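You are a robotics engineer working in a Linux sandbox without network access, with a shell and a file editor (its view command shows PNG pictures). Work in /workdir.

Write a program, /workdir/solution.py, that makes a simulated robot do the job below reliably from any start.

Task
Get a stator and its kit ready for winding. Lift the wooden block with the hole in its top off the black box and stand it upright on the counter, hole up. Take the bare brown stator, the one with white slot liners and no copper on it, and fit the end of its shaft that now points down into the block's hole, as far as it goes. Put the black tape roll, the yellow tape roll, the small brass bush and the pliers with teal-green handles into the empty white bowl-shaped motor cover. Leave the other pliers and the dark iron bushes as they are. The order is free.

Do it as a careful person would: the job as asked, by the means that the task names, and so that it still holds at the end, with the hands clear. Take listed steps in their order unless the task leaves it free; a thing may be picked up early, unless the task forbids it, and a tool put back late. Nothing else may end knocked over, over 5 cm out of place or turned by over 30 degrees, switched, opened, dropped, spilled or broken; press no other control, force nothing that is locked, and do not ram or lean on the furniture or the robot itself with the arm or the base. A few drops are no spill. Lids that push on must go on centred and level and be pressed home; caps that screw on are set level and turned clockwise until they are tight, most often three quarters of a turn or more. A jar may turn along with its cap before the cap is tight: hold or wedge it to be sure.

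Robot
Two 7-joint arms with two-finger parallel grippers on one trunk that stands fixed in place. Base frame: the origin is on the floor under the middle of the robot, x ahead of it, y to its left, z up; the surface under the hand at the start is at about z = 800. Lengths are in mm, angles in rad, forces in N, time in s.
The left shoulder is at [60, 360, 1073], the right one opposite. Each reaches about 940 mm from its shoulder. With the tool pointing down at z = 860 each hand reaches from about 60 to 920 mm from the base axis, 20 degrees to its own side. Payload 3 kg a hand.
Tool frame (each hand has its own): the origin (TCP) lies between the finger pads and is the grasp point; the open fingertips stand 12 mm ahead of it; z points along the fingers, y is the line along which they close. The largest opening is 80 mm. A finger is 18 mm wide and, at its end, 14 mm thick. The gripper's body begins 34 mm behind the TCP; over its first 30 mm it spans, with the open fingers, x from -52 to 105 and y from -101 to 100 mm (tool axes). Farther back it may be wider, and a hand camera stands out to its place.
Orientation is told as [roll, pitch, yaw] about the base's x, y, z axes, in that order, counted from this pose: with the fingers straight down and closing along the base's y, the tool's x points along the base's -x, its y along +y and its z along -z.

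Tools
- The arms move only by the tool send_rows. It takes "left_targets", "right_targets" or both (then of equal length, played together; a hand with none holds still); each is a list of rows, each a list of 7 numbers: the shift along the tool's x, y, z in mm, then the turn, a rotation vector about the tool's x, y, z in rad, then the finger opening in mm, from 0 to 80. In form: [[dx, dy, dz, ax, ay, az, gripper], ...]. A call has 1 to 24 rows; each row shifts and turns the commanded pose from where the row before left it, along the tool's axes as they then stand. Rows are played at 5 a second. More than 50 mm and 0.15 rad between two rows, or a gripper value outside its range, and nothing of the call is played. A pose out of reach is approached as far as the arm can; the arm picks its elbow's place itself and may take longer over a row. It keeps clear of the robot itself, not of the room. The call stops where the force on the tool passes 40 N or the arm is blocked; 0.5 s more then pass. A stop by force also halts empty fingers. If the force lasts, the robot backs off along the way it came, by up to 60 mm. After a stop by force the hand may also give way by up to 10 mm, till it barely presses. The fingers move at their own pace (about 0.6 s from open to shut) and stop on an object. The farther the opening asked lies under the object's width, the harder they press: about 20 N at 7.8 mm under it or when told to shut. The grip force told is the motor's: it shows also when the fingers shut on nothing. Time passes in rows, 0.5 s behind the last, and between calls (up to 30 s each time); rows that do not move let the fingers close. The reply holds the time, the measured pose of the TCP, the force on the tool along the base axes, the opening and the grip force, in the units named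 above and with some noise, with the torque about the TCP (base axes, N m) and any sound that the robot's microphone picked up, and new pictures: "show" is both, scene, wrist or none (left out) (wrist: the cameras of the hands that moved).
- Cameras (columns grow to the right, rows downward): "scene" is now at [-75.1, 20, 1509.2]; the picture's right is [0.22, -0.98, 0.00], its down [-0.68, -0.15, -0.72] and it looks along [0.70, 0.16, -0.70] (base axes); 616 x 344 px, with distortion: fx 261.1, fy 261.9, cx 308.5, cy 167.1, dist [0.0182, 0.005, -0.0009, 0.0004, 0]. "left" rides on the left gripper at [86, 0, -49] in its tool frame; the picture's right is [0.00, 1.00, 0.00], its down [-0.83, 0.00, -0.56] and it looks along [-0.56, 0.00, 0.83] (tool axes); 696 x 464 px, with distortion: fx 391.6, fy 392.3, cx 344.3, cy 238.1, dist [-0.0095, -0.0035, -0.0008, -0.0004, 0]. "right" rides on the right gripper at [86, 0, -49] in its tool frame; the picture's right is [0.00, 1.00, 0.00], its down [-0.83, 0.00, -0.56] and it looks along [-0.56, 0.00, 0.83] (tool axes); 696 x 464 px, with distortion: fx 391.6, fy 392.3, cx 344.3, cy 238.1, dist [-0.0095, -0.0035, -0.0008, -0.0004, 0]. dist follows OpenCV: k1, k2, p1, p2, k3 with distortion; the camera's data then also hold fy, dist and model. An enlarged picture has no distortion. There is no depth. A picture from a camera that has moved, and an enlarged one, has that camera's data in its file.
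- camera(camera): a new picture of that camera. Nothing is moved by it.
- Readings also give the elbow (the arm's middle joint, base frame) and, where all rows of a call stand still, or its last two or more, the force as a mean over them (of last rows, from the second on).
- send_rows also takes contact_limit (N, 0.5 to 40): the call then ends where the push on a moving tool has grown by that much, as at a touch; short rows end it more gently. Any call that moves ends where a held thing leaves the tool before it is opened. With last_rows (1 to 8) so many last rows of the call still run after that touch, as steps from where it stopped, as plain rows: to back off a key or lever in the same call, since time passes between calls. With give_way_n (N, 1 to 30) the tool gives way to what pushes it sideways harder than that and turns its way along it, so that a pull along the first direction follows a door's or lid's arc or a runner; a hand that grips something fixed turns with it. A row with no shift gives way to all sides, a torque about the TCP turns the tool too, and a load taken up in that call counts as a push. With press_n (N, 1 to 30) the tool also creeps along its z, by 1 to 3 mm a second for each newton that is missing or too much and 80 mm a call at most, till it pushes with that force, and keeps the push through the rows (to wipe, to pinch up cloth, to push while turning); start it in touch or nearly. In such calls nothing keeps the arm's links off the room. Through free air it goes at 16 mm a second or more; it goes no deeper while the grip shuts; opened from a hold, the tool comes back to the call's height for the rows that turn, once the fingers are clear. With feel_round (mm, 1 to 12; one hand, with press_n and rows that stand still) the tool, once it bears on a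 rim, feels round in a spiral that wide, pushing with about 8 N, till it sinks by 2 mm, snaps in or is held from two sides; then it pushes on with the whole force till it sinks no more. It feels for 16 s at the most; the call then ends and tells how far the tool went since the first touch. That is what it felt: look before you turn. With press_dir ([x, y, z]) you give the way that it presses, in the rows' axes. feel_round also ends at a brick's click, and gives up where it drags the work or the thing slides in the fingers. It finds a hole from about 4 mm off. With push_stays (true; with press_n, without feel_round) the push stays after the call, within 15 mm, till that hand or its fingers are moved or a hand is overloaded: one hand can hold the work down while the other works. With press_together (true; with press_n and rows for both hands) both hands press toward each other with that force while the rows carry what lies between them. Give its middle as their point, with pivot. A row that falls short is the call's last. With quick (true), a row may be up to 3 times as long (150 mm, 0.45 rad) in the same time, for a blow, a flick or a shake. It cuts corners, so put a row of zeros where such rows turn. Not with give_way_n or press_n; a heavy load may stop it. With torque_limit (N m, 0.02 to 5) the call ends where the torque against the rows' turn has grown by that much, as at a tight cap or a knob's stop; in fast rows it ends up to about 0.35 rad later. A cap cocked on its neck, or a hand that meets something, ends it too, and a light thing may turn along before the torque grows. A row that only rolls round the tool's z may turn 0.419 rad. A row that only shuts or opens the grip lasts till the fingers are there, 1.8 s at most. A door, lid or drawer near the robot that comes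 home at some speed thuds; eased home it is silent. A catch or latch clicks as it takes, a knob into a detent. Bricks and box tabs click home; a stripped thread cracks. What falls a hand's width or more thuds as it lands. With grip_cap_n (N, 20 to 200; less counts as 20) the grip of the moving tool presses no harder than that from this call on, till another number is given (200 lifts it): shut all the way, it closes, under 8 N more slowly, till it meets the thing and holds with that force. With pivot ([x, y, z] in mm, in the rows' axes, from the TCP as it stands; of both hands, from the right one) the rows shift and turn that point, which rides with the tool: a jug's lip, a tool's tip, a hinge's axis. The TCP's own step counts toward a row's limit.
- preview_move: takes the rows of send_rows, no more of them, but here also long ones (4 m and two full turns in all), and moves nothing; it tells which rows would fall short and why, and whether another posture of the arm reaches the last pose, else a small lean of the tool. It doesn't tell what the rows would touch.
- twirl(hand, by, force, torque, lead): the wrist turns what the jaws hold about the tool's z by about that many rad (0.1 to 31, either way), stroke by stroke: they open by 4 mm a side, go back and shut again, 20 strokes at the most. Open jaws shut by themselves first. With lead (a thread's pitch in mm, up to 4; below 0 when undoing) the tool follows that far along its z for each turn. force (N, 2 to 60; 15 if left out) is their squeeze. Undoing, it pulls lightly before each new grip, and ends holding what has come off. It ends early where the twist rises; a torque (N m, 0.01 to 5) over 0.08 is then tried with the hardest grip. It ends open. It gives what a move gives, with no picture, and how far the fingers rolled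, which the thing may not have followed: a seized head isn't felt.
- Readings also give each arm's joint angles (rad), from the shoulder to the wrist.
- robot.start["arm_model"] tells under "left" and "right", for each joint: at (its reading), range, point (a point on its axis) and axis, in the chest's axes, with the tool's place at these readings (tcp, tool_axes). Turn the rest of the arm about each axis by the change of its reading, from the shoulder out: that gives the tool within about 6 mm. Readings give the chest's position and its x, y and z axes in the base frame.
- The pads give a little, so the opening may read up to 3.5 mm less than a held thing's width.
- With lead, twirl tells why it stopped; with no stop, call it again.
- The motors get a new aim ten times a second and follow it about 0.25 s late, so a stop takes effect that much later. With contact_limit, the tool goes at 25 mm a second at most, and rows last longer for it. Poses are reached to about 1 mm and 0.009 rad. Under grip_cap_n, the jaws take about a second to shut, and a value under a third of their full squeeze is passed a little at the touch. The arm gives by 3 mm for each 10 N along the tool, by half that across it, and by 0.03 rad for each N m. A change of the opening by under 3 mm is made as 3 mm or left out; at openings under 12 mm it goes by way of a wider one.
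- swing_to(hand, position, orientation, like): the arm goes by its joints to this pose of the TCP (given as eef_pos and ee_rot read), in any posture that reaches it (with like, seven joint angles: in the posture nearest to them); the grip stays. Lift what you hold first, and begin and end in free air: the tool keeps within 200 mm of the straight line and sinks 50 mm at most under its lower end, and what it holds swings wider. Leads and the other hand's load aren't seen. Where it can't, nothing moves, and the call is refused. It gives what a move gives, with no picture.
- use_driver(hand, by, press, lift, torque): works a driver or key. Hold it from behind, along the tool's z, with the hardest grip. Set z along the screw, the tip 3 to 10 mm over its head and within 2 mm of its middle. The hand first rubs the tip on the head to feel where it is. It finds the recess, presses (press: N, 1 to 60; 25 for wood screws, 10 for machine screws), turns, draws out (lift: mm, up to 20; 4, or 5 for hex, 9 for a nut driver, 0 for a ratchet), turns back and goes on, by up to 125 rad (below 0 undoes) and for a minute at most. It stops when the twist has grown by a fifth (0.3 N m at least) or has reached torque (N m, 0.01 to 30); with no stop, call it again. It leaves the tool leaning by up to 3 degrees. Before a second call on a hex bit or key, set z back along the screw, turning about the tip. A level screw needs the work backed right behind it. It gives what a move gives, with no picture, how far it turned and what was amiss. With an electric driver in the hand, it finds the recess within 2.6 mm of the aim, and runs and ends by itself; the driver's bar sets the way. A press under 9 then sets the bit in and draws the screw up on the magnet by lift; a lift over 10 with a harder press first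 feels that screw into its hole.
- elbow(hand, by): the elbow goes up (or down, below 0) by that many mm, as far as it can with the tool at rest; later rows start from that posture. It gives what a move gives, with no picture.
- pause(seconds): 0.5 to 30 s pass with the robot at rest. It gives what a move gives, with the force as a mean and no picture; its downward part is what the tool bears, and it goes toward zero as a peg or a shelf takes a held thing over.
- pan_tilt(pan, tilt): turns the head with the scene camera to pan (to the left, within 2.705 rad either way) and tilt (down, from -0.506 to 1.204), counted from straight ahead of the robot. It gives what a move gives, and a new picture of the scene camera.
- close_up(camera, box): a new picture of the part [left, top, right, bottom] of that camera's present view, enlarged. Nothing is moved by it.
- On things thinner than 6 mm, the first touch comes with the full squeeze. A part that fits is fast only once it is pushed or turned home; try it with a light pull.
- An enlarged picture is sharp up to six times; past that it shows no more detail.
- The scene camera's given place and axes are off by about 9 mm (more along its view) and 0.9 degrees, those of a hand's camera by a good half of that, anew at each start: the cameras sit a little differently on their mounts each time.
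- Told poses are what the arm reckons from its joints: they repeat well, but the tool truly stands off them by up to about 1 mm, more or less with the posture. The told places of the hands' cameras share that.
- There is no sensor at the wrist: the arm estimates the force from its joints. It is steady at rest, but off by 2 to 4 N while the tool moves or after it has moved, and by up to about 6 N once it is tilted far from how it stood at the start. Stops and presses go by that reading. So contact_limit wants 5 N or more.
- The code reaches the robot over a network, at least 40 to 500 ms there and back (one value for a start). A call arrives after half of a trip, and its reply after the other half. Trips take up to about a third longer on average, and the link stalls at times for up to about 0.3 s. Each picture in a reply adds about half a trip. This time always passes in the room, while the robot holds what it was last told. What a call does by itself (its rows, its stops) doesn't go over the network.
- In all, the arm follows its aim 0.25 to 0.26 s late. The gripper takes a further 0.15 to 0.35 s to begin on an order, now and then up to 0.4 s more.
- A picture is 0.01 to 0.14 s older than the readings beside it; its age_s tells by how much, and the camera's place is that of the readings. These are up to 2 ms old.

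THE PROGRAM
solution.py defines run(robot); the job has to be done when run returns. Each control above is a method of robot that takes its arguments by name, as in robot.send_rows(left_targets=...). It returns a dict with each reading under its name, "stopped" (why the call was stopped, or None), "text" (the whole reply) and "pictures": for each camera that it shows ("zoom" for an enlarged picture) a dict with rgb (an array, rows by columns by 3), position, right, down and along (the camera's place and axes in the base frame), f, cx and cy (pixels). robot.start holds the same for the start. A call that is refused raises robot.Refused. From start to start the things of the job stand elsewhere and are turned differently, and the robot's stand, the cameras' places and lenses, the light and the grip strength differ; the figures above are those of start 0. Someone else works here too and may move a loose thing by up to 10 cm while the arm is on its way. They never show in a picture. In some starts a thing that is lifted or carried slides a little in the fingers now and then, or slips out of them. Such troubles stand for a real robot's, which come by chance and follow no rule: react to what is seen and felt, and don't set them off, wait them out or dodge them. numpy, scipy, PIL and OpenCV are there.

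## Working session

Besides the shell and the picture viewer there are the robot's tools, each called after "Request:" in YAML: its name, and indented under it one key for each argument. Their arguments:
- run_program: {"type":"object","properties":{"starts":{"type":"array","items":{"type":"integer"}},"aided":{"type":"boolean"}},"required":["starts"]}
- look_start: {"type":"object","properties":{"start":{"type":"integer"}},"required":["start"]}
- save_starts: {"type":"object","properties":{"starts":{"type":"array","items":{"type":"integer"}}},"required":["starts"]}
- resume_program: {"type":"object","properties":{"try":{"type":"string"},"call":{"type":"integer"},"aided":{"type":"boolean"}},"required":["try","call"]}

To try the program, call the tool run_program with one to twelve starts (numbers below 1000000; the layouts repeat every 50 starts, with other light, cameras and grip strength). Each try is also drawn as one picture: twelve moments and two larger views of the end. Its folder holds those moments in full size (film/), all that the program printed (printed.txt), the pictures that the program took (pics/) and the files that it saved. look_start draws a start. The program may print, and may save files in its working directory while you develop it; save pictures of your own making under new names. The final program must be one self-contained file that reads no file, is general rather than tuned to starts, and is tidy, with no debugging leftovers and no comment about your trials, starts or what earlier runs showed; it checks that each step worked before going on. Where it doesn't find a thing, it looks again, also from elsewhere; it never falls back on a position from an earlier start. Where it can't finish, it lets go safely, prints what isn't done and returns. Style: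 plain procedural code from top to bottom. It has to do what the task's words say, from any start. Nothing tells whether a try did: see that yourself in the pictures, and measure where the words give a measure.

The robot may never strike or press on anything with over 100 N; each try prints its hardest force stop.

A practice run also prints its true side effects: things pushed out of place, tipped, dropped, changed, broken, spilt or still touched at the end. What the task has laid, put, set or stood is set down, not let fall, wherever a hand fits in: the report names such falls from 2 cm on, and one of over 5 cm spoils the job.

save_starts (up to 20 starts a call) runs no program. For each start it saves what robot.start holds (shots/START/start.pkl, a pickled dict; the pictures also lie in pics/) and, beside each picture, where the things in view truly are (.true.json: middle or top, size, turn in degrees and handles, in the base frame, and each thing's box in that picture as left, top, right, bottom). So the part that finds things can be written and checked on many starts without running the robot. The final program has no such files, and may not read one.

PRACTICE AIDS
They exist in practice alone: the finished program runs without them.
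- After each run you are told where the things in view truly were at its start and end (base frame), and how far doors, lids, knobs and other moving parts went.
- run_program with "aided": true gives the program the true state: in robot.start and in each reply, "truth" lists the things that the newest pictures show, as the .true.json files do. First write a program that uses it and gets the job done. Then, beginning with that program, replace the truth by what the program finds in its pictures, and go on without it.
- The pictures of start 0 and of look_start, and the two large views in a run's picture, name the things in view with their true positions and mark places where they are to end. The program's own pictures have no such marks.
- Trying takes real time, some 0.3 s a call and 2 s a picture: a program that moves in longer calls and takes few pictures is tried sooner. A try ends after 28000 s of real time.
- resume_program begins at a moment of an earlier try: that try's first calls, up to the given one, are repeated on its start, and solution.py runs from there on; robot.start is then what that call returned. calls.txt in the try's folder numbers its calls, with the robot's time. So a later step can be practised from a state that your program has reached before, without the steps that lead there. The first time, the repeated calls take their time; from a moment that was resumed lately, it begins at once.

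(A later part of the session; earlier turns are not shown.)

View /workdir/v/covers_031.png

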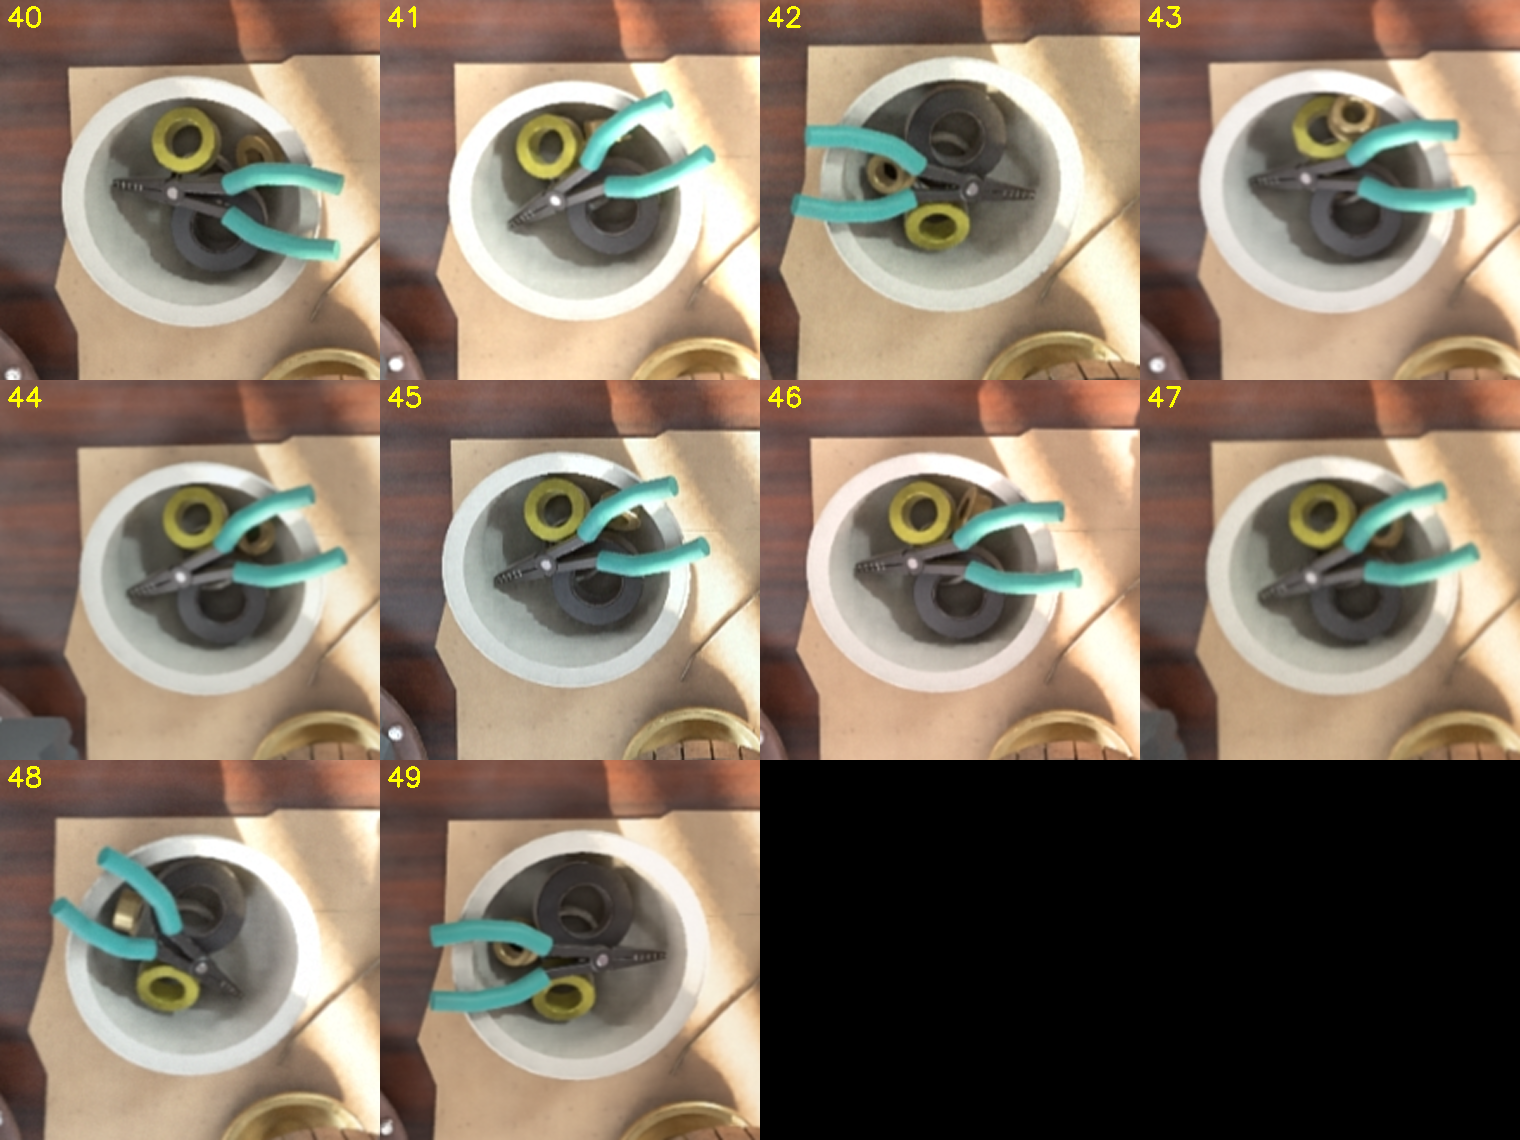

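```bash
cd /workdir && for s in 40 41 42 43 44 45 46 47 48 49; do cmp -s runs/031_start$s/solution.py solution.py && echo "$s same file: $(tr '\n' ' ' < runs/031_start$s/printed.txt | cut -c1-200)"; done; python3 -c "import ast; ast.parse(open('solution.py').read()); print('parses')"; grep -n -i -E "\bopen\(|pickle|imread|imwrite|truth|debug" solution.py || echo "no file access, truth or debug code"
```

```text
40 same file: All done. 
41 same file: All done. 
42 same file: All done. 
43 same file: The pliers slipped out of the fingers. All done. 
44 same file: All done. 
45 same file: All done. 
46 same file: The stator slipped out of the fingers. The stator slipped out of the fingers. All done. 
47 same file: All done. 
48 same file: All done. 
49 same file: All done. 
parses
no file access, truth or debug code
```

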